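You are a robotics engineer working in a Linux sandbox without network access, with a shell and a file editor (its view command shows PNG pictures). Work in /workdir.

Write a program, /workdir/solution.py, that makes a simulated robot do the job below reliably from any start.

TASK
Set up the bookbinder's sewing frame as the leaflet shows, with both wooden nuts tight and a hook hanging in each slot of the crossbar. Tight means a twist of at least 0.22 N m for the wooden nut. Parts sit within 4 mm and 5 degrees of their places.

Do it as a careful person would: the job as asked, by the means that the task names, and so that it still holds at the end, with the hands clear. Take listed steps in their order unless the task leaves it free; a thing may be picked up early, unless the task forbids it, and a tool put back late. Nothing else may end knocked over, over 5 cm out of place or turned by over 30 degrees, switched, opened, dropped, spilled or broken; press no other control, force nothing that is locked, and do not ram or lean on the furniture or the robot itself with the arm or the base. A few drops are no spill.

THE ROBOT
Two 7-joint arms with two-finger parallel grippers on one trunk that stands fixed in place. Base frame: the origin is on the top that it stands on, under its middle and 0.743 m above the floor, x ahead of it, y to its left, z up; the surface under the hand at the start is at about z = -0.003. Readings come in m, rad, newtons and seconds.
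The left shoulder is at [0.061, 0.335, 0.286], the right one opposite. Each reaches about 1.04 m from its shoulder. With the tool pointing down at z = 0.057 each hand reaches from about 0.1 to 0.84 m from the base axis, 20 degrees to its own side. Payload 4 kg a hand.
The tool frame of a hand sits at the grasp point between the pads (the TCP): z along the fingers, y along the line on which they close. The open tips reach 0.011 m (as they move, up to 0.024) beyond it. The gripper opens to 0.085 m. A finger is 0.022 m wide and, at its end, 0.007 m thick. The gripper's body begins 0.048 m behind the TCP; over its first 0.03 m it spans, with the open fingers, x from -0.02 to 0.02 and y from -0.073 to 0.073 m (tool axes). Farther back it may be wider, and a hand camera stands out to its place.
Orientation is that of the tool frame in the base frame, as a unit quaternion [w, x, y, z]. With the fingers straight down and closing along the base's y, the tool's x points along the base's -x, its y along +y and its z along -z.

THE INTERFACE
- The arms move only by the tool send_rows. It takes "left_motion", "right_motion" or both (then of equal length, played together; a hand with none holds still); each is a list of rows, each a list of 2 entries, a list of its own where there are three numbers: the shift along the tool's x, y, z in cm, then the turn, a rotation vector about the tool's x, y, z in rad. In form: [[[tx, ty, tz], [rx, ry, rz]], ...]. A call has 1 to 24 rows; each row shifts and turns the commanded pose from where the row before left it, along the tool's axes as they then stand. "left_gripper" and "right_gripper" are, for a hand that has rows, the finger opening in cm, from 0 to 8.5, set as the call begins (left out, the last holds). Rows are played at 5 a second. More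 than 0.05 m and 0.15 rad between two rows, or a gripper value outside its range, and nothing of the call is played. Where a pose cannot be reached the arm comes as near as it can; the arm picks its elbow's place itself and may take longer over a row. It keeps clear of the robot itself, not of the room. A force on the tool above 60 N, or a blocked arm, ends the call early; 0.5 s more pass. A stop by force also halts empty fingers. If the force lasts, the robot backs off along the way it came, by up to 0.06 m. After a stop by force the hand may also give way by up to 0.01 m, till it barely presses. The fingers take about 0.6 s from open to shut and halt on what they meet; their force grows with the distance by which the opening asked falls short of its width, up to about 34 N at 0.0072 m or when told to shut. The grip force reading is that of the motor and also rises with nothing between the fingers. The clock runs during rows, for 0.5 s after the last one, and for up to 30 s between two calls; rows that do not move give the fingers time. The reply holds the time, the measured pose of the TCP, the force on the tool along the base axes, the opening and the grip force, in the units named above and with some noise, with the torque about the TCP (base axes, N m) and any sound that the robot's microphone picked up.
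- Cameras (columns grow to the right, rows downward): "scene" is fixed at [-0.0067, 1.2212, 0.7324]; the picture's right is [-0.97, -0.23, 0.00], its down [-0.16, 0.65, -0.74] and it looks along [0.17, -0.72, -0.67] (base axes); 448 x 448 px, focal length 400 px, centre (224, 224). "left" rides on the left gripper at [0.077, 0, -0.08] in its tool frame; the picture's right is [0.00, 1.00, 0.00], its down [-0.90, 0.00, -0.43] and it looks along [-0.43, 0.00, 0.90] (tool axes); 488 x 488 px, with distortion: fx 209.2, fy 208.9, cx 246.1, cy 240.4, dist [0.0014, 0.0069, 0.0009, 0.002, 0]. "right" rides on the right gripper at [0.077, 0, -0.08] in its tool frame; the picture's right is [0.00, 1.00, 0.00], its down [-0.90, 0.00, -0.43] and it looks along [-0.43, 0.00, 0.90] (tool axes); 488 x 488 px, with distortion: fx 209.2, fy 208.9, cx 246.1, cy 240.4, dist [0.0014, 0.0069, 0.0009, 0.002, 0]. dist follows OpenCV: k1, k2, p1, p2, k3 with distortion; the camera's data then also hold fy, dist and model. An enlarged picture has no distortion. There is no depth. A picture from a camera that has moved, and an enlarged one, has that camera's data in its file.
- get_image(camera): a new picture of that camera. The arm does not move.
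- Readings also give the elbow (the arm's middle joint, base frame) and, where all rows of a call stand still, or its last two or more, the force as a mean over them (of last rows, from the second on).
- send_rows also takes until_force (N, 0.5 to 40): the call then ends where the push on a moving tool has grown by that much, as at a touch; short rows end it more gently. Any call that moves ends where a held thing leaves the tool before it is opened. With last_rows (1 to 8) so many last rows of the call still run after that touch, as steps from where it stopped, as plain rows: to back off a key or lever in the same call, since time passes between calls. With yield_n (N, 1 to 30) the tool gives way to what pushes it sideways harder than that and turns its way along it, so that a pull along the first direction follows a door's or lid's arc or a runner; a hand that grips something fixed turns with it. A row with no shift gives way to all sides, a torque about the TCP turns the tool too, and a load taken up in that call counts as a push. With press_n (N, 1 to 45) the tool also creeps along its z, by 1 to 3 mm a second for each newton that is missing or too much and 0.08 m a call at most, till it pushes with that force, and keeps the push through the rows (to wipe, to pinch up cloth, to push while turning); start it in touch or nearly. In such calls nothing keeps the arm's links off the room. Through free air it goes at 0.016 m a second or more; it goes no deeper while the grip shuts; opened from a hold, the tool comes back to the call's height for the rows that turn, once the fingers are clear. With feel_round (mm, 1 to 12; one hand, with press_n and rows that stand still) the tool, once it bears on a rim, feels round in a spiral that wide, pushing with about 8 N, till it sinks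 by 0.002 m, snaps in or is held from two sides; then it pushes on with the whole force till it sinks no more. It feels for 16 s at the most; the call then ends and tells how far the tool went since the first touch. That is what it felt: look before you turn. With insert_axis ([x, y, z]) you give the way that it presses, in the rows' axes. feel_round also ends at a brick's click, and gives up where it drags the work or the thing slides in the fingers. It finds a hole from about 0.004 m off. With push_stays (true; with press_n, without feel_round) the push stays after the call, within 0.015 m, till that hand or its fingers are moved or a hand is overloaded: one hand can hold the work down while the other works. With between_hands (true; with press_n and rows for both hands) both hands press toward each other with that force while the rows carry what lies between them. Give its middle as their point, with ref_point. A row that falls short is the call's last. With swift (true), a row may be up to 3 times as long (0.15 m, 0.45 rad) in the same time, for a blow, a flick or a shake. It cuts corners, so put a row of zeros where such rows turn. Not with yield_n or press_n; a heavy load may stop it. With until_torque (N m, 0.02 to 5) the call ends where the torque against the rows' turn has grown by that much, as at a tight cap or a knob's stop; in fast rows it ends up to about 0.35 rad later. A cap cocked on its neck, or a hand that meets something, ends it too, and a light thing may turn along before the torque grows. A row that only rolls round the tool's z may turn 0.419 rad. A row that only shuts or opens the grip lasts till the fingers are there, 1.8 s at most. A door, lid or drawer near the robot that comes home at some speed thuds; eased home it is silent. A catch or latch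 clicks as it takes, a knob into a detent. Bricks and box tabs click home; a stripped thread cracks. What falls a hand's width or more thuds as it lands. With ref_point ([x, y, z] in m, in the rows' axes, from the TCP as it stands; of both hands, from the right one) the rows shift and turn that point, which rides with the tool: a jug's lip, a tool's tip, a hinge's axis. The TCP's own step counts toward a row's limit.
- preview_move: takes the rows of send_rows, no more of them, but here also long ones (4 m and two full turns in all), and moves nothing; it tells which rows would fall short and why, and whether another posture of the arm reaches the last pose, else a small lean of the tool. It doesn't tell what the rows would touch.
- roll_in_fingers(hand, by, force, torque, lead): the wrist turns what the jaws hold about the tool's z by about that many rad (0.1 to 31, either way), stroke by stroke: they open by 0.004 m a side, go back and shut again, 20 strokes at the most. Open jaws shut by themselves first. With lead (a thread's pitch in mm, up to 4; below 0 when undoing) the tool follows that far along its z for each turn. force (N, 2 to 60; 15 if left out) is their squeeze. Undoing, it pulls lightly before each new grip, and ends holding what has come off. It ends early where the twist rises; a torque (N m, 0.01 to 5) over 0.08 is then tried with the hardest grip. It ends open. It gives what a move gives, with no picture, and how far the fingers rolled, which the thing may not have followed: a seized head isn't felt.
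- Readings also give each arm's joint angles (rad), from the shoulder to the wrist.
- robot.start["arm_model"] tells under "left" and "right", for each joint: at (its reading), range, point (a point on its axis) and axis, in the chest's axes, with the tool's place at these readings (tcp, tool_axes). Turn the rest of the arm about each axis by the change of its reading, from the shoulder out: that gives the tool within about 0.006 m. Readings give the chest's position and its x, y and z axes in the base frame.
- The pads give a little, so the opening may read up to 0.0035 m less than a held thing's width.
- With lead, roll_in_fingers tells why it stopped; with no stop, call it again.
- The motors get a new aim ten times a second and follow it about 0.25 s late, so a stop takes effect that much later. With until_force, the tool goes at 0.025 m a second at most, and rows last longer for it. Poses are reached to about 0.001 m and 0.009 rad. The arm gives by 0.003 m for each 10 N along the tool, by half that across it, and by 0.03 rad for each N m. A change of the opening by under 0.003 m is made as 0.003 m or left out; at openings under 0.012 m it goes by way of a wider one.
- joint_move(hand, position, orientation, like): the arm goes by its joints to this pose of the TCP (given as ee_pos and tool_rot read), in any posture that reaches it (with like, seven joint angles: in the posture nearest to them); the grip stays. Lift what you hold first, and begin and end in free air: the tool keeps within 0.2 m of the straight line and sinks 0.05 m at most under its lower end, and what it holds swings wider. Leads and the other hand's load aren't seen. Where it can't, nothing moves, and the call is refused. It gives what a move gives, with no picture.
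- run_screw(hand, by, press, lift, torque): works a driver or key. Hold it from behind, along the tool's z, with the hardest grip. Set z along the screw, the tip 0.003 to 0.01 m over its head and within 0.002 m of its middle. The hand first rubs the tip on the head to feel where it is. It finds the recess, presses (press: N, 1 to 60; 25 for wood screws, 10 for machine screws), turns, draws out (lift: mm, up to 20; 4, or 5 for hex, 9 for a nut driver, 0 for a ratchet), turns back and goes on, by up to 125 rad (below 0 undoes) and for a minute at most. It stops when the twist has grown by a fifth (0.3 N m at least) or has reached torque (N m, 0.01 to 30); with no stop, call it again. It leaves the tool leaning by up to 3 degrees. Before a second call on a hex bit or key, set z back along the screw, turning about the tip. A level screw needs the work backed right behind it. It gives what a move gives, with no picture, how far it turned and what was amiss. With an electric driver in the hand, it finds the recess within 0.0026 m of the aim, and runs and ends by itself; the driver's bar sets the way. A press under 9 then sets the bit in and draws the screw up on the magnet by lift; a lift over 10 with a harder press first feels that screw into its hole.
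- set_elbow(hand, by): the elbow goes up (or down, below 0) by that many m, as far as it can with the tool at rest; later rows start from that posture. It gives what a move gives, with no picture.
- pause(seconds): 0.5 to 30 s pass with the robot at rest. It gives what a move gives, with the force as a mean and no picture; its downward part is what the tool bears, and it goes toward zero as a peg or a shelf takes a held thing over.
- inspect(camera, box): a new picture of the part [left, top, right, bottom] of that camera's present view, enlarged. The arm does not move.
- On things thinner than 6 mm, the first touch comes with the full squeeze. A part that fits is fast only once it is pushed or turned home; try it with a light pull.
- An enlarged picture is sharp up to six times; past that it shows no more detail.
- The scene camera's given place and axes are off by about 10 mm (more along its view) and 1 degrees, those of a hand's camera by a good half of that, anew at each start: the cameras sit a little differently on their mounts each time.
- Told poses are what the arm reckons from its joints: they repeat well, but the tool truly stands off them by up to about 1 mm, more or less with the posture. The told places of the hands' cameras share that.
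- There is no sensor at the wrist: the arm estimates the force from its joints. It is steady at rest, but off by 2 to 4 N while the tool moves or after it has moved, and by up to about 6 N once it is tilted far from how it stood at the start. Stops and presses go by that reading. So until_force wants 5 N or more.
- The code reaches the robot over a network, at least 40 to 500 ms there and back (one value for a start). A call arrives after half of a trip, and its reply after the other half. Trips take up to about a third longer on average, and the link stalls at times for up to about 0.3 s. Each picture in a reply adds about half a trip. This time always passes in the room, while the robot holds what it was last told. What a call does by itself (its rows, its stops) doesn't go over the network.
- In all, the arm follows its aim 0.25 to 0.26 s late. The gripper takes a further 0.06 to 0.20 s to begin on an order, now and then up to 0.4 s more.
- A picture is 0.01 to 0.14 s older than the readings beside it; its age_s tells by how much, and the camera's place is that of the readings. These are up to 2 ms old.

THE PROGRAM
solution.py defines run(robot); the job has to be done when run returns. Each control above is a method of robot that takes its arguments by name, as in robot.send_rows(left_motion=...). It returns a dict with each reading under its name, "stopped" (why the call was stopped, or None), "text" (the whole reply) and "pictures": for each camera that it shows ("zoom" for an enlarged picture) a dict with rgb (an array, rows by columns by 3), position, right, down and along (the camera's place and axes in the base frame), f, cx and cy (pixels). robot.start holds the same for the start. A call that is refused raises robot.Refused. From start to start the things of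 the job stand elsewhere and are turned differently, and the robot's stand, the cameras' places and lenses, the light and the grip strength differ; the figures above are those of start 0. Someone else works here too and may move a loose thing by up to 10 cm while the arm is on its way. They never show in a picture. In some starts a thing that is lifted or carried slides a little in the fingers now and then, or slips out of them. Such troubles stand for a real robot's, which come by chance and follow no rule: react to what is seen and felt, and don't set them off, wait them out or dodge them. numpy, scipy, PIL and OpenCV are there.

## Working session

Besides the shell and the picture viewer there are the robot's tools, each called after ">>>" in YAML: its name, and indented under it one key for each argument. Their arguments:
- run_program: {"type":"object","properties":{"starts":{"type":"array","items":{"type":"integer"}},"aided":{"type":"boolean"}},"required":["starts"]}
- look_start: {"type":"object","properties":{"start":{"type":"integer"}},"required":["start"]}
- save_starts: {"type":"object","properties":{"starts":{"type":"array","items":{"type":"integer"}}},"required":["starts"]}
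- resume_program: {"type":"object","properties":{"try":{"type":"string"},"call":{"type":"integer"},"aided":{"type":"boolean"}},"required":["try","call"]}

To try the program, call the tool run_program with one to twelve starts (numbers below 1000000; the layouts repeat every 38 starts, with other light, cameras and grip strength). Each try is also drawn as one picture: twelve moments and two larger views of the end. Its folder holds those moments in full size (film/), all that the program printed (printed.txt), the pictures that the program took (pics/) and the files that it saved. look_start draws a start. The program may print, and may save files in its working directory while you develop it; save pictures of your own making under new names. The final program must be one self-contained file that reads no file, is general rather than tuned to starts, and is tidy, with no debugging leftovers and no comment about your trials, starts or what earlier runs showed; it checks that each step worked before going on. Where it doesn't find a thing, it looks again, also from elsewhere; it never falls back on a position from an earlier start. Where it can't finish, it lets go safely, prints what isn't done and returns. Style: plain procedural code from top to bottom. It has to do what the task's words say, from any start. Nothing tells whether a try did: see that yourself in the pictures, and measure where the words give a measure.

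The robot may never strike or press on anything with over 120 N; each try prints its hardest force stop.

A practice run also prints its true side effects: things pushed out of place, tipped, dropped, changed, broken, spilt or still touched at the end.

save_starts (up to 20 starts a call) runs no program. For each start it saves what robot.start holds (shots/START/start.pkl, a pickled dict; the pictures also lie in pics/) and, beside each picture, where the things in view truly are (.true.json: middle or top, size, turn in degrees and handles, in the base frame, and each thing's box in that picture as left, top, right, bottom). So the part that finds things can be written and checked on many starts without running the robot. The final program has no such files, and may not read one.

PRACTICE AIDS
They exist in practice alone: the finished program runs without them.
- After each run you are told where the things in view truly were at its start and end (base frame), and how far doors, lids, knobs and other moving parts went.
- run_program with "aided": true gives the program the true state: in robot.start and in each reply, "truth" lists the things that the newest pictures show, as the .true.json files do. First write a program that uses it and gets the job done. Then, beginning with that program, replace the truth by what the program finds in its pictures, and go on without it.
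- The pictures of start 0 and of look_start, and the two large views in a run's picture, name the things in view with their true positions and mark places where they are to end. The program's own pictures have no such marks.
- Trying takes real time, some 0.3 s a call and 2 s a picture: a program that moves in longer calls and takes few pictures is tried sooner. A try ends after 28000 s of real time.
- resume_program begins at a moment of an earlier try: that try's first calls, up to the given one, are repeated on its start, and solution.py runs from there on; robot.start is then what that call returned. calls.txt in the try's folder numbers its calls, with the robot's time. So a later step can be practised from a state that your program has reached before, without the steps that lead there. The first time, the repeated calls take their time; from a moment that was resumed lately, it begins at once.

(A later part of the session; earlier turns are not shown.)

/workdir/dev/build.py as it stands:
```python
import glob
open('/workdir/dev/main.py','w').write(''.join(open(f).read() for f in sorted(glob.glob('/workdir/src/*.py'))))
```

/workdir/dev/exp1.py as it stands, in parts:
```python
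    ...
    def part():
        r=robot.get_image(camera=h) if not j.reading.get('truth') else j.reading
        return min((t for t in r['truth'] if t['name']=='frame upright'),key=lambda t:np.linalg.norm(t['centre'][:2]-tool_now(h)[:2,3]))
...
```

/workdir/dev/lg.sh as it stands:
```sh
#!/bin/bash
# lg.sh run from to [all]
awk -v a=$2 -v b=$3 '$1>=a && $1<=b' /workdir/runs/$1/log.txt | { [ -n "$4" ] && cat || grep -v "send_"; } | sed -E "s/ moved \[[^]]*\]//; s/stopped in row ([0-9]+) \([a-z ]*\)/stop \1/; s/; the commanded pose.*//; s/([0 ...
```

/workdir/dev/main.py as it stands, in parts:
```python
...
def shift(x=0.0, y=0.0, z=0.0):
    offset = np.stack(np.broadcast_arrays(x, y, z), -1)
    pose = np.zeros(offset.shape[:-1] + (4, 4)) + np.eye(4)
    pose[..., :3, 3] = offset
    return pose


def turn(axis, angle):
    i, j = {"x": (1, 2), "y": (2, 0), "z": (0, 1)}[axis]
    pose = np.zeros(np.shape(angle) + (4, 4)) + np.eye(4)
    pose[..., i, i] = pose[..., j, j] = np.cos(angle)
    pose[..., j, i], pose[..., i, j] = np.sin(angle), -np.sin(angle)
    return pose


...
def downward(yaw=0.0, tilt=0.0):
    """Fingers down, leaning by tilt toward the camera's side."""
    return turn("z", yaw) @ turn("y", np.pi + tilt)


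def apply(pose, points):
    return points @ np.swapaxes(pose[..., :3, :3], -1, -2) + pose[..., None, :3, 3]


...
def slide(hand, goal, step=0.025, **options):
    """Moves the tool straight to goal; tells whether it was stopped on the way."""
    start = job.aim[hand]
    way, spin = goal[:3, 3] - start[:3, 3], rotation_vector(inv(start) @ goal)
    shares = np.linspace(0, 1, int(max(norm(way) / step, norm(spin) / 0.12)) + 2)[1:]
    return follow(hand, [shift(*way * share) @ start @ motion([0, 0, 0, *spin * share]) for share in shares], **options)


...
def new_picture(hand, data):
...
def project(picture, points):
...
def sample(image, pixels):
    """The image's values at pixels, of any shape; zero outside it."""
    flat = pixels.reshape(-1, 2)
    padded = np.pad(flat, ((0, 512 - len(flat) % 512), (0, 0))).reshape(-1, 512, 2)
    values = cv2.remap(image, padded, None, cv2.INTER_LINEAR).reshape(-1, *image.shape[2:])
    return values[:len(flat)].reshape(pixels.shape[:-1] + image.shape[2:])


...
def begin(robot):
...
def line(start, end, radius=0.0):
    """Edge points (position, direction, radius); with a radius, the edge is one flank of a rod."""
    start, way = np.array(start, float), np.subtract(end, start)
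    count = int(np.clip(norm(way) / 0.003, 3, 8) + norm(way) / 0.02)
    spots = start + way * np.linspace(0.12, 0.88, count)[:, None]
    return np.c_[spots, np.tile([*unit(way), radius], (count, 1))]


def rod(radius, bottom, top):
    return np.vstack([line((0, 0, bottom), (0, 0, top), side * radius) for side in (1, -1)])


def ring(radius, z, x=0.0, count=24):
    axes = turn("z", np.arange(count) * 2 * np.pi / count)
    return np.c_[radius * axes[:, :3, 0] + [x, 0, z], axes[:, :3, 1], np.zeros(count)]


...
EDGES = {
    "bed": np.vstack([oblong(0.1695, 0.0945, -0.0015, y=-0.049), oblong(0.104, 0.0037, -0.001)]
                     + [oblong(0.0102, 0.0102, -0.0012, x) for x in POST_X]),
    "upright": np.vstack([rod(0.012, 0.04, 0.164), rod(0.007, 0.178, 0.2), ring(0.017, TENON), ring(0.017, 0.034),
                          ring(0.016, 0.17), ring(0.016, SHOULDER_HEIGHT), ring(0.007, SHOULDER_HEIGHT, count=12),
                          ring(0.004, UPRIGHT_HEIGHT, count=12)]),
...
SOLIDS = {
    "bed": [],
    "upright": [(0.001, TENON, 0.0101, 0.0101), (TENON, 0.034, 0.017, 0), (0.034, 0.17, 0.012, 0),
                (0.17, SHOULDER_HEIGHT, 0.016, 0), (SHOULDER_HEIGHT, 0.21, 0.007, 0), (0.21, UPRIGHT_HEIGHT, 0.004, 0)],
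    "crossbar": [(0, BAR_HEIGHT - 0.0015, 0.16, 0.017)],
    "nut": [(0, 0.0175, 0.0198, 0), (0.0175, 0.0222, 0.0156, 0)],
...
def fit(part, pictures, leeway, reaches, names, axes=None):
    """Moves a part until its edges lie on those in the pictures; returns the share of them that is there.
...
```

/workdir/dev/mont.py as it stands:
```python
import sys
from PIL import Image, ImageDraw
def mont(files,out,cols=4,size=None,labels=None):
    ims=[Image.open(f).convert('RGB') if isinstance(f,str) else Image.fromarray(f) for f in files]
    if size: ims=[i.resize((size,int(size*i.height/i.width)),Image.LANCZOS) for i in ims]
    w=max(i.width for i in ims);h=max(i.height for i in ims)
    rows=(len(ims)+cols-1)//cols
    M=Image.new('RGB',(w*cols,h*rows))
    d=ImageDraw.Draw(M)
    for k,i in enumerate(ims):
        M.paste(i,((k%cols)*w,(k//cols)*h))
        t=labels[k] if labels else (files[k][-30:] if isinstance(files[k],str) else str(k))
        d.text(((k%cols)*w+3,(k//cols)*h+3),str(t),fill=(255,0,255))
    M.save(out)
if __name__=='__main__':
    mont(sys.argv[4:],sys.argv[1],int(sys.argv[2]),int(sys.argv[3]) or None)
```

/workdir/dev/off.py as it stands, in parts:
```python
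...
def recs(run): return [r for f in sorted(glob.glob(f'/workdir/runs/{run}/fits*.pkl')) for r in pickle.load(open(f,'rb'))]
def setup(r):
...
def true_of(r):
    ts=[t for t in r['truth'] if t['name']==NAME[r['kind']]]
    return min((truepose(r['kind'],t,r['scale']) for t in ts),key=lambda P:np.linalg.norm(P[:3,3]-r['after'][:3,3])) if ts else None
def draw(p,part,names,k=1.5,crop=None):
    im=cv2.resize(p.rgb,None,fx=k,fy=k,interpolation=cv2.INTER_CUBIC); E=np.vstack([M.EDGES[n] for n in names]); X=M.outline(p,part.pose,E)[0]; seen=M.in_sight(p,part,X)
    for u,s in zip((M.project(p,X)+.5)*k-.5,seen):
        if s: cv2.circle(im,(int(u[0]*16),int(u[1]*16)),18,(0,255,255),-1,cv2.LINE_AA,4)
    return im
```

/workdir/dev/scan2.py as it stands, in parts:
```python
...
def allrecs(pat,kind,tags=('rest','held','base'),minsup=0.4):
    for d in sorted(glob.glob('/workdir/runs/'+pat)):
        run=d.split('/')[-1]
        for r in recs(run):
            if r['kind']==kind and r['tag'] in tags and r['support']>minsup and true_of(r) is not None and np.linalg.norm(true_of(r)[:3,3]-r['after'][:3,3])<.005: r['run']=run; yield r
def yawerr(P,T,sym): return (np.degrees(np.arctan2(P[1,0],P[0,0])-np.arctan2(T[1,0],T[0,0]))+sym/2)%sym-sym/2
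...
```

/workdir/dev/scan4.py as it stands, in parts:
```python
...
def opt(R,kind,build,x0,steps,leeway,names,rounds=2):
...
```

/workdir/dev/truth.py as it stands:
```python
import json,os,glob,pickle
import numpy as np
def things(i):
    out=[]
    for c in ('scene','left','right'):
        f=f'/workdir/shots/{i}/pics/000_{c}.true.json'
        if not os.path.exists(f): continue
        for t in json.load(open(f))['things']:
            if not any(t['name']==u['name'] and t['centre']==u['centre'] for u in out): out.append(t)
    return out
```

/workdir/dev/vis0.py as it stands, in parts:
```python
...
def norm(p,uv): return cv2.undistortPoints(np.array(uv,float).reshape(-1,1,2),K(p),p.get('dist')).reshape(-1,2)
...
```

```bash
cd /workdir; for s in 7 9 15; do echo == $s; dev/lg.sh 022_start$s 0 9999 | awk '/pick_up hook/{f=1} f' | grep -vE "> " | cut -c1-105 | head -26; done
```

```text
== 7
1074.6 rest hook sup 0.77 at [153. -78. 60.] err [0.1 0.5 1.8] yaw -0.1 tilt 0.0/0
1082.2 rest hook sup 0.78 at [153. -78. 60.] err [0.4 0.5 1.8] yaw -0.6 tilt 0.0/0
1087.2 < pick_up left tilt -0
1101.2 held hook sup 0.89 at [370. 298. 301.] err [-3. 0.2 -3.1] yaw -0.5 tilt 1.9/0
1101.2 base crossbar sup 0.74 at [303. 298. 208.] err [-0.4 -0.4 0.8] yaw 0.2 tilt 0.0/0
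1114.2 < lower short -3.7
1126.8 rest hook sup 0.76 at [375. 297. 200.] err [-0.4 0. 2.5] yaw 0.2 tilt 0.0/0
1137.5 rest hook sup 0.83 at [141. 40. 61.] err [-0. -0.7 2.8] yaw -0.2 tilt 0.0/0
1145.1 rest hook sup 0.73 at [141. 40. 61.] err [ 0.3 -0.8 2.8] yaw -0.3 tilt 0.0/0
1150.3 < pick_up left tilt -0
1164.1 held hook sup 0.85 at [230. 298. 299.] err [-3.1 1. -3.6] yaw -0.1 tilt 1.3/0
1164.1 base crossbar sup 0.83 at [304. 298. 208.] err [ 1.5 -0.3 1.3] yaw 0.3 tilt 0.0/0
1177.2 < lower short -4.0
1189.5 rest hook sup 0.74 at [242. 297. 198.] err [1. 0.7 0.8] yaw -0.7 tilt 0.0/0
1200.7 rest hook sup 0.78 at [147. -19. 61.] err [ 0.3 -0.8 3.1] yaw -0.2 tilt 0.0/0
1208.4 rest hook sup 0.75 at [147. -19. 61.] err [ 0.3 -1.3 3.1] yaw -0.1 tilt 0.0/0
1213.3 < pick_up left tilt -0
1227.2 held hook sup 0.86 at [300. 298. 299.] err [-4. 0.2 -4.2] yaw 1.4 tilt 0.9/0
1227.2 base crossbar sup 0.75 at [303. 297. 208.] err [ 0. -0.6 1.1] yaw 0.3 tilt 0.0/0
1240.1 < lower short -3.2
1252.4 rest hook sup 0.76 at [307. 297. 198.] err [ 0.9 -0. 1.3] yaw 1.3 tilt 0.0/0
1260.2 end; real 1305 s, cpu 199 s
== 9
1006.1 rest hook sup 0.85 at [234. 47. 53.] err [-0.2 -1. -0.1] yaw -0.4 tilt 0.0/0
1013.5 rest hook sup 0.83 at [234. 47. 53.] err [-0.1 -1.3 -0.1] yaw -0.4 tilt 0.0/0
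1018.1 < pick_up left tilt -0
1029.8 held hook sup 0.84 at [433. 372. 278.] err [191.3 268.8 225.5] yaw -33.5 tilt 2.0/0
1029.8 base crossbar sup 0.82 at [393. 327. 191.] err [-1.3 -1.4 0.1] yaw -0.1 tilt 0.0/0
1041.8 < lower short -3.8
1053.2 rest hook sup 0.72 at [438. 378. 181.] err [195.5 274.5 127.6] yaw -33.1 tilt 0.0/0
1065.6 rest hook sup 0.85 at [227. -6. 53.] err [-0.4 0.2 -0.2] yaw -0.4 tilt 0.0/0
1072.7 rest hook sup 0.83 at [227. -6. 53.] err [-0.3 0.2 -0.2] yaw -0.4 tilt 0.0/0
1077.6 < pick_up left tilt -0
1088.6 held hook sup 0.74 at [353. 281. 279.] err [ 2.5 3.4 -5.9] yaw 2.1 tilt 1.1/0
1088.6 base crossbar sup 0.79 at [395. 328. 191.] err [ 1.1 0.2 -0.2] yaw -0.1 tilt 0.0/0
1100.6 < lower short -3.7
1111.7 rest hook sup 0.74 at [352. 277. 181.] err [ 0.7 -0.6 -0.9] yaw -6.1 tilt 0.0/0
1124.9 rest hook sup 0.81 at [243. 104. 53.] err [0.6 0.5 0.1] yaw -0.3 tilt 0.0/0
1132.1 rest hook sup 0.80 at [243. 104. 53.] err [0.9 0.8 0.1] yaw -0.4 tilt 0.0/0
1137.0 < pick_up left tilt -0
1151.9 held hook sup 0.76 at [397. 331. 279.] err [ 2. 2.7 -5.8] yaw 0.8 tilt 2.3/0
1151.9 base crossbar sup 0.78 at [395. 328. 190.] err [ 0.8 0. -1.1] yaw -0.0 tilt 0.0/0
1164.0 < lower short -3.1
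1175.5 rest hook sup 0.76 at [393. 326. 181.] err [ 0.4 -0.1 -1.4] yaw 1.0 tilt 0.0/0
1182.4 end; real 1360 s, cpu 158 s
== 15
 967.0 rest hook sup 0.72 at [ 243. -365. 54.] err [ 0.4 0. -1.3] yaw 1.0 tilt 0.0/0
 974.3 rest hook sup 0.69 at [ 244. -365. 54.] err [ 0.5 0. -1.3] yaw 1.3 tilt 0.0/0
 979.1 < pick_up left tilt 9
 989.2 held hook sup 0.86 at [359. -62. 295.] err [-1.8 0.6 -5.5] yaw -1.2 tilt 3.0/0
 989.2 base crossbar sup 0.77 at [291. -67. 202.] err [-1.9 0.5 -0.7] yaw -0.2 tilt 0.0/1
1001.7 < lower short -4.0
1013.2 rest hook sup 0.68 at [363. -65. 191.] err [-0.5 0.5 -1.7] yaw -0.2 tilt 0.0/0
1023.8 rest hook sup 0.78 at [ 259. -422. 55.] err [-0.4 0.1 -0.2] yaw 0.6 tilt 0.0/0
1031.0 rest hook sup 0.67 at [ 259. -422. 55.] err [-0.3 0.4 -0.2] yaw 0.2 tilt 0.0/0
1035.9 < pick_up left tilt 17
1046.9 held hook sup 0.82 at [290. -66. 293.] err [-1.5 0.8 -6.5] yaw 5.4 tilt 1.6/0
1046.9 base crossbar sup 0.70 at [293. -66. 203.] err [-0.4 0. 0. ] yaw -0.2 tilt 0.0/0
1059.3 < lower short -4.7
1071.2 rest hook sup 0.68 at [295. -66. 193.] err [-0.1 0.1 0.1] yaw 8.8 tilt 0.0/0
1081.1 rest hook sup 0.50 at [ 228. -307. 54.] err [-0.5 0.6 -1.2] yaw -65.8 tilt 0.0/0
1088.5 rest hook sup 0.57 at [ 226. -309. 54.] err [-1.7 -0.6 -1.2] yaw -73.9 tilt 0.0/0
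1093.3 < pick_up left tilt -0
1103.0 held hook sup 0.74 at [218. -67. 300.] err [-6.2 0.1 -1.5] yaw -67.0 tilt 9.7/0
1103.0 base crossbar sup 0.81 at [294. -66. 202.] err [ 0.6 0.2 -0.9] yaw -0.3 tilt 0.0/0
1113.1 held hook sup 0.83 at [228. -67. 297.] err [-2.6 0.4 -4.4] yaw -65.8 tilt 10.1/9
1113.1 base crossbar sup 0.79 at [294. -66. 202.] err [ 0.6 0.3 -0.5] yaw -0.3 tilt 0.0/0
1123.4 held hook sup 0.78 at [223. -66. 299.] err [-4.5 0.1 -4.2] yaw -66.0 tilt 2.6/1
1123.4 base crossbar sup 0.79 at [294. -66. 202.] err [ 0.7 0.3 -0.5] yaw -0.2 tilt 0.0/0
1149.2 < lower short 50.5
1158.1 held hook sup 0.76 at [226. -66. 299.] err [-4.3 0.6 -4.9] yaw -57.6 tilt 1.9/2
1158.1 base crossbar sup 0.78 at [294. -65. 203.] err [ 1.7 0.2 -0.3] yaw -0.2 tilt 0.0/0
```

```bash
cd /workdir/dev; python - <<'E'
from off import *
ims=[]
for run,k in (('022_start7',0),('022_start9',1),('022_start12',0),('022_start15',1),('022_start15',2),('022_start16',2)):
    r=[r for r in recs(run) if r['kind']=='hook' and r['tag']=='held'][k]; part,pics=setup(r); part.pose=r['before']
    p=pics[4]; im=draw(p,part,['hook','wire'],2); c=(M.project(p,M.apply(part.pose,np.array([[0,0,-.014]])))[0]*2).astype(int)
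    ims+=[im[max(c[1]-330,0):c[1]+330,c[0]-160:c[0]+160]]; print((part.pose-true_of(r))[:3,3]*1000)
mont(ims,'/tmp/a.png',6)
E
```

```text
[-0.1478 -0.4525  1.2435]
[ 0.4522  0.4783 -0.322 ]
[0.0842 0.2183 1.712 ]
[-0.0294  0.3509 -0.719 ]
[ 0.0957  0.0468 -1.3001]
[-0.5736 -0.7024  1.4615]
```

View /tmp/a.png

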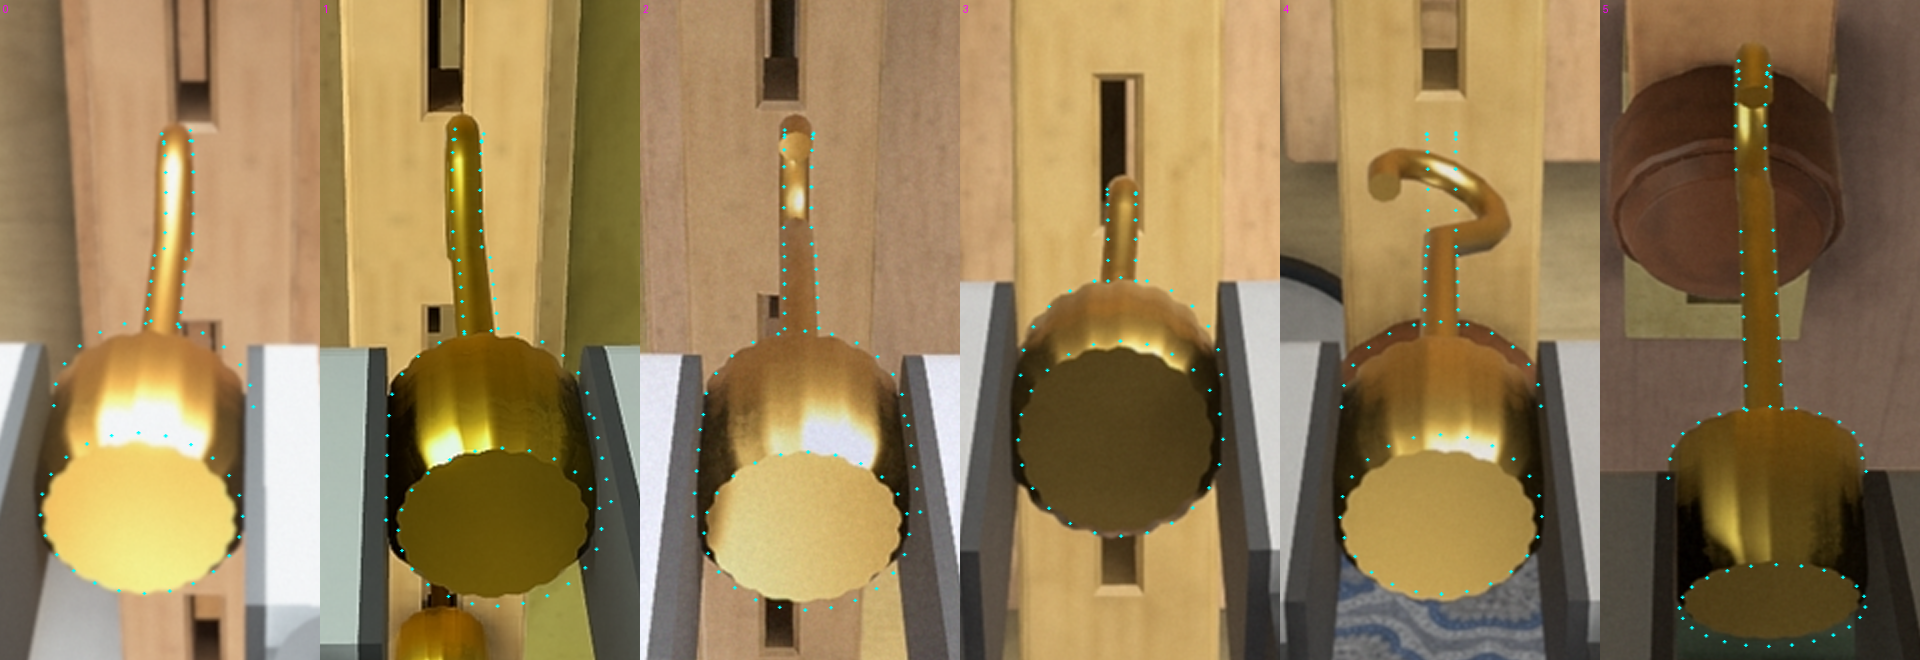

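```bash
cd /workdir/dev; cat > scan5.py <<'E'
from scan4 import *
from main import turn
for run in ('022_start7','022_start9','022_start12','022_start15','022_start16'):
    o=[]
    for r in recs(run):
        if r['kind']=='hook' and r['after'][2,3]>.15 and true_of(r) is not None and np.linalg.norm((true_of(r)-r['after'])[:3,3])<.02:
            o.append('%s exp %.1f fit %.1f'%(r['tag'],yawerr(r['before'],true_of(r),180),yawerr(r['after'],true_of(r),180)))
    print(run,o[:6])
R=[r for r in allrecs('022_*','hook',('rest',),minsup=.6)]
def build(r0,z0,r1,rt,zt,w,zr):
    M.EDGES['hook']=np.vstack([ring(r0,z0),ring(rt,zt),rod(r1,0,.015)]); M.SOLIDS['hook']=[(z0,.0135,min(r0,r1),0),(.0135,zt,rt,0)]
    M.EDGES['rail']=np.vstack([line((-.035,y,zr),(.035,y,zr)) for y in (-w,w)])
R=[r for r in R if r['after'][2,3]<.15 and len(r['pictures'])==4]
opt(R,'hook',build,[.0093,.0,.0095,.0080,.0155,.0156,0],[.0002,.0004,.0002,.0001,.0004,.0002,.0005],[.003,.003,.003,0,0,.05,0,0],['hook','rail'],3)
E
python scan5.py
```

```text
022_start7 ['held exp -0.3 fit -0.5', 'rest exp 0.2 fit 0.2', 'held exp 0.3 fit -0.1', 'rest exp -0.7 fit -0.7', 'held exp 0.1 fit 1.4', 'rest exp 1.3 fit 1.3']
022_start9 ['held exp -0.1 fit 2.1', 'rest exp -6.1 fit -6.1', 'held exp -0.2 fit 0.8', 'rest exp 1.0 fit 1.0']
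022_start12 ['held exp -0.2 fit 0.1', 'rest exp 0.0 fit 0.0', 'held exp -0.2 fit -0.9', 'rest exp -1.0 fit -1.0', 'held exp 0.8 fit 0.0', 'rest exp -0.0 fit -0.0']
022_start15 ['held exp 0.4 fit -1.2', 'rest exp -0.2 fit -0.2', 'held exp 4.9 fit 5.4', 'rest exp 8.8 fit 8.8', 'held exp -66.1 fit -67.0', 'held exp -66.5 fit -65.8']
022_start16 ['held exp 0.3 fit -0.8', 'rest exp -1.2 fit -1.2', 'held exp -0.4 fit -0.4', 'rest exp -1.1 fit -1.1', 'held exp -0.9 fit -0.4', 'rest exp -0.1 fit -0.1']
[ 0.0089  0.      0.0095  0.008   0.0147  0.0158 -0.0005] 0.8525891210530071
[ 0.0091  0.      0.0095  0.008   0.0147  0.0158 -0.0005] 0.8624070575046036
[ 0.0091  0.      0.0095  0.008   0.0147  0.0158 -0.0005] 0.8624070575046036
[[ 0.86 -0.52 -0.04  0.58  0.4 ]
 [ 0.84  0.23 -0.64  1.13  0.38]
 [ 0.89  0.01 -0.01  1.38  0.46]
 [ 0.79  0.36  0.29 -0.2   0.26]
 [ 0.82  0.01 -0.21 -0.34  0.23]
 [ 0.87  0.31  0.33  1.98 -0.1 ]
 [ 0.88  0.71  1.04  1.53 -0.1 ]
 [ 0.85 -0.04  1.02  1.63 -0.45]
 [ 0.86  0.43  0.11  2.37 -0.12]
 [ 0.86 -0.11 -0.73  2.6  -0.1 ]
 [ 0.84  0.26 -0.89  2.88 -0.16]
 [ 0.86  0.23 -0.58  0.68 -0.28]
 [ 0.93 -0.36  0.04 -0.02 -0.26]
 [ 0.91  0.83  0.19  0.58 -0.44]]
```

```bash
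cd /workdir/dev; cat > scan6.py <<'E'
from scan4 import *
from main import turn
R=[r for r in recs('022_start15') if r['kind']=='hook' and r['tag']=='held']; print([round(yawerr(r['before'],true_of(r),360)) for r in R])
r=R[2]; part,pics=setup(r); T=r['before']@turn('z',-np.radians(yawerr(r['before'],true_of(r),360)))
M.EDGES['hook']=np.vstack([ring(.0091,0),ring(.008,.0149),rod(.0095,0,.014)]); part.pose=T; print(M.fit(part,pics,[.0007,.0007,.0007,0,0,0,0,0],(.002,.001),['hook'])); T=part.pose
ims=[]
for p in (pics[1],pics[4]):
    X=np.stack(np.broadcast_arrays(np.arange(-.015,.015,.0001)[None],0,np.arange(-.015,-.06,-.0001)[:,None]),-1)*j.scale
    im=M.sample(p.rgb,M.project(p,M.apply(T,X))).copy()
    for k in range(0,450,50): im[k]=im[k]//2; cv2.putText(im,str(-15-k//10),(0,k+12),0,.4,(0,0,255))
    for k in range(0,300,50): im[:,k]=im[:,k]//2
    ims.append(im)
mont(ims,'/tmp/a.png',2)
E
python scan6.py; ls ../start0/pics ../pics | head -20
```

```text
[-180, -175, 114, 114, 114, 123, 123, 123, 122, 123, 123, 123, 123, 124, 124, 124, 125]
0.6911764705882353
../pics:

../start0/pics:
000_left.json
000_left.png
000_right.json
000_right.png
000_scene.json
000_scene.png
```

View /tmp/a.png

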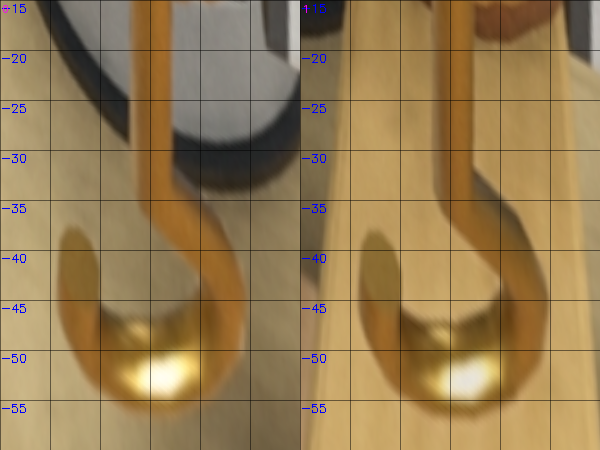

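```bash
cd /workdir; cat > solution.py <<'E'
import sys; sys.path.insert(0,'/workdir/dev')
import main as M, numpy as np, cv2
def run(robot):
    M.begin(robot); h='left'
    M.slide(h,M.shift(0.40,0.36,0.30)@M.downward(0,-0.35))
    r=robot.get_image(camera=h); p=M.new_picture(h,r['pictures'][h])
    t=min((t for t in r['truth'] if t['name']=='leaflet'),key=lambda t:abs(t['centre'][1]-.4)); print(t)
    c=M.project(p,np.array(t['centre'])); ims=[r['pictures'][h]['rgb']]
    for dx in (-70,0,70):
        b=np.clip(c+[dx,0],62,426); ims.append(robot.inspect(camera=h,box=np.r_[b-60,b+60].astype(int).tolist())['pictures']['zoom']['rgb'])
    cv2.imwrite('leaf.png',np.hstack([np.asarray(i,np.uint8) for i in ims])[...,::-1])
E
```

```text
(no output)
```

>>> run_program:
  starts: [0]
  aided: true

```text
start 0: the program ran to its end; ended at 2 s after 5 calls; force stops 0; side effects: none; picture: runs/023_start0/film.png
truly, at the start (base frame, m): sewing frame bed middle [0.341, 0.372, 0.014], turned 169.0 degrees; frame upright middle [0.312, 0.546, 0.102], turned 53.0 degrees; frame upright middle [0.07, 0.58, 0.102], turned 114.0 degrees; crossbar middle [0.37, 0.646, 0.007], turned -4.0 degrees; tape hook middle [0.181, 0.187, 0.053], turned -103.0 degrees; tape hook middle [0.169, 0.134, 0.053], turned -103.0 degrees; tape hook middle [0.156, 0.081, 0.053], turned -103.0 degrees; wooden nut middle [0.195, 0.774, 0.009], turned 150.0 degrees; wooden nut middle [0.185, 0.896, 0.009], turned 32.0 degrees; letter o type middle [0.339, -0.04, 0.014], turned -93.0 degrees; letter a type middle [0.289, -0.037, 0.014], turned -93.0 degrees; letter p type middle [0.337, -0.085, 0.014], turned -93.0 degrees; letter e type middle [0.286, -0.082, 0.014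], turned -93.0 degrees; hook stand middle [0.169, 0.134, 0.035], turned -103.0 degrees; letter r type middle [0.334, -0.129, 0.014], turned -93.0 degrees; letter g type middle [0.284, -0.127, 0.014], turned -93.0 degrees
truly, at the end (base frame, m): sewing frame bed middle [0.341, 0.372, 0.014], turned 169.0 degrees; frame upright middle [0.312, 0.546, 0.102], turned 53.0 degrees; frame upright middle [0.07, 0.58, 0.102], turned 114.0 degrees; crossbar middle [0.37, 0.646, 0.007], turned -4.0 degrees; tape hook middle [0.181, 0.187, 0.053], turned -103.0 degrees; tape hook middle [0.169, 0.134, 0.053], turned -103.0 degrees; tape hook middle [0.156, 0.081, 0.053], turned -103.0 degrees; wooden nut middle [0.195, 0.774, 0.009], turned 150.0 degrees; wooden nut middle [0.185, 0.896, 0.009], turned 32.0 degrees; letter o type middle [0.339, -0.04, 0.014], turned -93.0 degrees; letter a type middle [0.289, -0.037, 0.014], turned -93.0 degrees; letter p type middle [0.337, -0.085, 0.014], turned -93.0 degrees; letter e type middle [0.286, -0.082, 0.014], turned -93.0 degrees; hook stand middle [0.169, 0.134, 0.035], turned -103.0 degrees; letter r type middle [0.334, -0.129, 0.014], turned -93.0 degrees; leaflet middle [0.656, 0.413, 0.135], turned -97.0 degrees
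{'name': 'leaflet', 'centre': [0.656, 0.413, 0.135], 'size': [0.437, 0.2, 0.276], 'yaw': -97.0, 'tilt': 0, 'foot_top_z': [-0.003, 0.273]}
```

View /workdir/runs/023_start0/leaf.png

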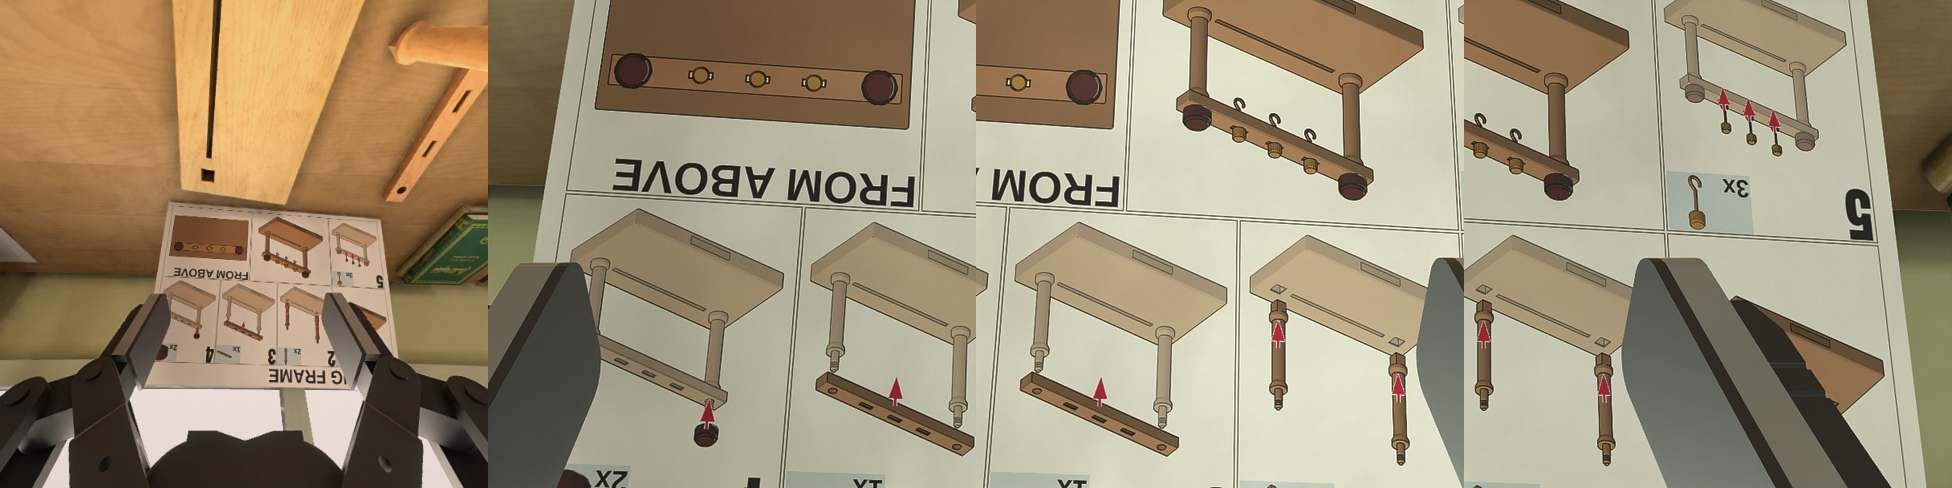

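```bash
cd /workdir; python -c "
import cv2
im=cv2.imread('runs/023_start0/leaf.png')[0:215,1150:1440][::-1,::-1]; cv2.imwrite('/tmp/a.png',cv2.resize(im,None,fx=3,fy=3,interpolation=cv2.INTER_CUBIC))"
```

```text
(no output)
```

View /tmp/a.png

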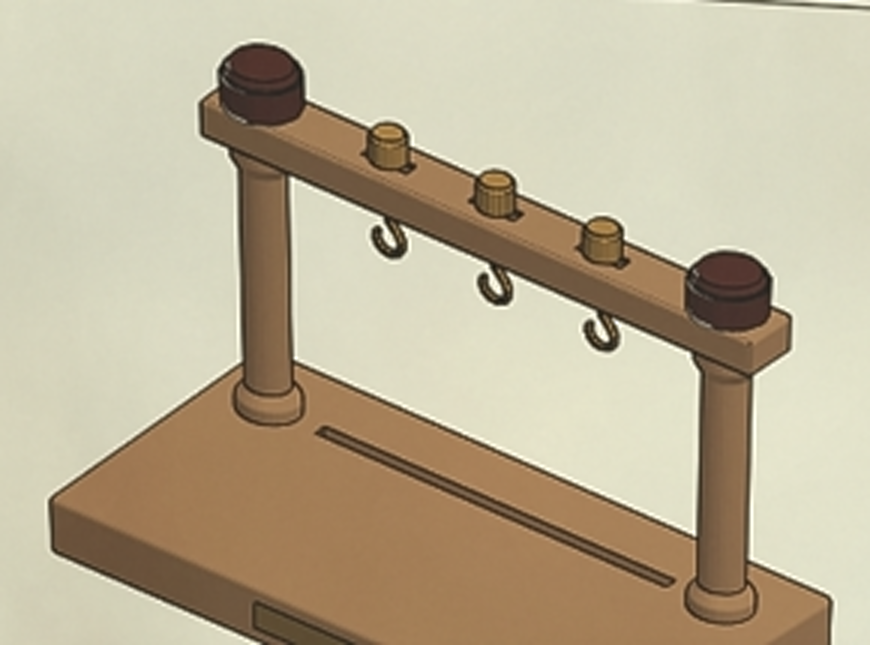

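```bash
cd /workdir; cat > dev/stats.py <<'E'
"""stats.py pattern : fit errors by tag and kind, from the logs"""
import sys,glob,re,numpy as np
np.set_printoptions(precision=2,suppress=True,linewidth=200,legacy='1.25')
D={}
for f in sorted(glob.glob('/workdir/runs/'+sys.argv[1]+'/log.txt')):
    kind=None
    for l in open(f):
        m=re.search(r'(rest|held|base) (\w+) sup ([\d.]+).* at \[([^]]*)\] err \[([^]]*)\] yaw (\S+) tilt ([\d.]+)/(\d+)',l)
        if m:
            e=np.array(m[5].split(),float); z=float(m[4].split()[2]); kind=m[2] if m[1]!='base' else kind
            if np.abs(e).max()<9: D.setdefault((m[2],m[1]+('*' if m[1]=='rest' and z>150 else '')),[]).append((float(m[3]),np.hypot(*e[:2]),e[2],abs(float(m[6])),abs(float(m[7])-float(m[8]))))
        m=re.search(r'short (\S+)',l)
        if m: D.setdefault((kind,'short'),[]).append(float(m[1]))
for k,v in sorted(D.items()):
    v=np.array(v)
    if k[1]=='short': print(k,np.sort(v).round(1).tolist() if len(v)<16 else np.percentile(v,[0,5,25,50,75,90,95,100]).round(1)); continue
    print('%-9s%-6s n%3d sup %.2f min %.2f | xy %.1f max %.1f | z %.1f [%.1f %.1f] | yaw %.1f max %.1f | tilt %.1f max %.1f'%(*k,len(v),v[:,0].mean(),v[:,0].min(),v[:,1].mean(),v[:,1].max(),v[:,2].mean(),v[:,2].min(),v[:,2].max(),np.median(v[:,3]),v[:,3].max(),np.median(v[:,4]),v[:,4].max()))
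E
python dev/stats.py '022_*'; grep -h "plan_turning" runs/02[012]_*/log.txt | awk '{print $4,$6,$8}' | tr '\n' ';'; echo; grep -h twist_at runs/022_*/log.txt | awk '{printf "%s ",$4}'; dev/lg.sh 022_start15 0 9999 | grep -B4 -A8 "not where" | cut -c1-120
```

```text
bed      base   n 15 sup 0.93 min 0.81 | xy 1.1 max 2.0 | z 0.1 [-1.2 1.7] | yaw 0.2 max 0.3 | tilt 0.0 max 0.0
crossbar base   n 39 sup 0.78 min 0.62 | xy 1.2 max 2.3 | z 0.2 [-1.5 1.5] | yaw 0.2 max 0.5 | tilt 0.0 max 1.0
crossbar held   n  5 sup 0.83 min 0.76 | xy 0.5 max 0.8 | z -0.1 [-1.2 0.5] | yaw 0.1 max 0.3 | tilt 0.4 max 0.8
crossbar rest   n 10 sup 0.87 min 0.79 | xy 0.9 max 1.4 | z 0.4 [-0.4 1.5] | yaw 0.3 max 0.6 | tilt 0.0 max 0.0
crossbar rest*  n  5 sup 0.83 min 0.75 | xy 0.9 max 1.2 | z 0.6 [-0.5 1.8] | yaw 0.1 max 0.3 | tilt 0.0 max 0.0
('crossbar', 'short') [-2.8, -2.2, -2.2, -1.8, -1.0]
hook     held   n 28 sup 0.81 min 0.72 | xy 4.7 max 8.3 | z -2.5 [-6.5 2.4] | yaw 55.8 max 67.0 | tilt 2.0 max 18.9
hook     rest   n 30 sup 0.76 min 0.50 | xy 0.9 max 2.9 | z 0.8 [-1.3 3.1] | yaw 0.4 max 73.9 | tilt 0.0 max 0.0
hook     rest*  n 13 sup 0.75 min 0.68 | xy 0.8 max 1.7 | z 0.3 [-1.7 2.5] | yaw 1.0 max 8.8 | tilt 0.0 max 0.0
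('hook', 'short') [-4.7 -4.1 -3.7 -2.4 54.2 55.7 56.  57.6]
nut      held   n  9 sup 0.70 min 0.63 | xy 0.8 max 1.0 | z -0.3 [-1.1 0.5] | yaw 0.0 max 0.5 | tilt 0.9 max 1.7
nut      rest   n 20 sup 0.72 min 0.62 | xy 0.7 max 1.8 | z -0.2 [-2.1 0.8] | yaw 0.0 max 0.2 | tilt 0.0 max 0.0
nut      rest*  n 27 sup 0.69 min 0.62 | xy 0.5 max 1.1 | z -0.2 [-1.7 1.5] | yaw 0.2 max 0.5 | tilt 0.0 max 1.0
('nut', 'short') [8.5, 9.5, 9.8, 10.2, 10.2, 10.7, 10.7, 11.3, 12.2, 12.9]
upright  held   n  9 sup 0.81 min 0.70 | xy 0.9 max 1.7 | z -0.5 [-1.6 0.8] | yaw 0.5 max 0.9 | tilt 0.2 max 0.5
upright  rest   n 29 sup 0.84 min 0.70 | xy 0.8 max 1.6 | z -0.6 [-1.6 0.2] | yaw 0.5 max 2.0 | tilt 0.0 max 0.0
('upright', 'short') [-2.4, -2.3, -1.8, -1.6, -1.2, -1.2, -0.7, -0.6, -0.3, 0.8]
left 9 40;left 9 40;left 9 40;left 9 40;left -0 16;left 9 40;left -9 40;left 9 40;left -9 8;left -9 8;left -9 8;left 9 40;left -9 16;left 9 40;left -9 40;right 9 40;left 9 40;left -0 40;left -0 40;left 9 40;left -9 8;left -9 40;left 9 40;
0.94 0.04 0.02 0.01 0.03 0.00 0.01 0.95 0.19 0.52 -0.02 0.60 0.07 0.25 0.34 0.43 -0.02 0.00 0.00 0.00 0.00 0.02 0.70 0.45 0.02 0.01 0.02 0.02 0.01 0.01 0.59 -0.04 0.01 0.01 0.04 0.00 0.01 0.01 0.02 0.01 0.00 0.01 -0.01 0.31  361.7 < lower short -2.8
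 373.3 rest crossbar sup 0.84 at [292. -65. 202.] err [ 0.5 -0.8 -0.5] yaw -0.0 tilt 0.0/0
 373.3 > pick_up nut nut
 395.9 rest nut sup 0.00 at [183. 390. 7.] err [18.2 50.3 -0.4] yaw 0.0 tilt 0.0/0
 395.9 !! pick_up the nut is not where it was
 400.5 > survey 
 433.4 stock scale 1.0817 table -6.9 bed at [ 293. -118. 11.] err [ 0.9 -0.3 -0.9] yaw -0.1 tilt 0.0/0
 433.4 found nut at [164. 340. 7.] err [-0.5 0.2 -0.3] yaw -0.0 tilt 0.0/0
 433.4 > pick_up nut nut
 462.7 rest nut sup 0.71 at [227. 278. 7.] err [ 0.6 0.1 -0.3] yaw -0.1 tilt 0.0/0
 470.2 rest nut sup 0.78 at [226. 278. 7.] err [-0. 0.2 -0.3] yaw -0.1 tilt 0.0/0
 475.6 < pick_up right tilt -0
 475.6 > put_down right nut
```

```bash
cd /workdir; grep -hE "until_torque|twist_at|> tighten" runs/022_*/log.txt | sed -E "s/.*> tighten.*/\nNUT/; s/.*twist_at (.*)/<\1>/; s/.*M \[[^,]*, [^,]*, ([^]]*)\] w [0-9.]+ stopped in row ([0-9]+).*/S\2(\1)/; s/.*M \[[^,]*, [^,]*, ([^]]*)\] w.*/./" | tr '\n' ' ' | sed 's/NUT/\n/g'; echo; grep -ohE "\['[^']{0,60}" runs/02[012]_*/log.txt | sed -E 's/[0-9.]+/N/g' | sort | uniq -c | sort -rn | head; grep -h -A7 "until_torque.*stopped" runs/022_start7/log.txt | head -9 | cut -c1-260
```

```text
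 
 . . . . . . . . . . . . . S9(0.08) <0.94>  
 . . . . S5(0.0) <0.04> <0.02> <0.01> . . . . . . S21(0.04) <0.03> <0.00> <0.01> . . S5(-0.01) <0.95>  
 . . . . . . . . . . . . . . S5(0.01) <0.19> <0.52>  
 . . . . . . . . . . . . . . S8(0.0) <-0.02> <0.60>  
 . . . . . . . . . . . . . . . . S24(0.02) <0.07> <0.25> <0.34>  
 . . . . . . . . . . . . . . . . S23(-0.17) <0.43>  
 . . S19(0.26) <-0.02> <0.00> <0.00> . . . S8(0.16) <0.00> <0.00> <0.02> . . . . . . S14(0.03) <0.70>  
 . . . . . . . . . . . . . . . . . . . . . . . . . . . . . . . . . . . . . S2(-0.06) <0.45>  
 . . . . . . . S5(-0.09) <0.02> <0.01> <0.02> . . . . . S8(-0.03) <0.02> <0.01> <0.01> . . . . S6(0.18) <0.59>  
 . . . . . . S7(0.04) <-0.04> <0.01> <0.01> . . S23(0.17) <0.04> <0.00> <0.01> . . . . S10(-0.09) <0.01> <0.02> <0.01> . . S17(0.2) <0.00> <0.01> <-0.01> . . S5(0.1) <0.31> 
 550.8    send_ l {'until_torque': 0.3} p [0.447, 0.2973, 0.2441] F [0.9, 0.2, 0.5] M [-0.02, 0.13, 0.26] w 0.0424 stopped in row 19 (left hand): the torque grew by the amount asked; the commanded pose is now the measured one 
 552.1    send_ l {'left_gripper': 5.939519417092484} p [0.447, 0.2972, 0.244] F [0.9, 0.2, 0.6] M [-0.01, 0.1, 0.26] w 0.0592  
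 555.0    send_ l {'swift': True} p [0.4494, 0.2979, 0.244] F [0.7, 0.6, 1.8] M [-0.14, 0.17, 0.06] w 0.0592  
 556.9    send_ l {'left_gripper': 0} p [0.4499, 0.2978, 0.2448] F [0.5, 0.8, 1.5] M [-0.18, 0.15, 0.02] w 0.0432  
 559.5    send_ l {'left_gripper': 5.939519417092484} p [0.4498, 0.2979, 0.2447] F [-0.3, 1.4, 1.2] M [-0.23, -0.03, 0.15] w 0.0601  
 559.5 < twist_at -0.02
 561.4    send_ l {'left_gripper': 0} p [0.4498, 0.2979, 0.2448] F [-0.3, 1.3, 1.3] M [-0.23, -0.02, 0.15] w 0.0432  
 563.8    send_ l {'left_gripper': 5.939519417092484} p [0.4498, 0.2979, 0.2448] F [0.2, 0.1, 0.1] M [-0.07, 0.06, 0.11] w 0.0601  
--
```

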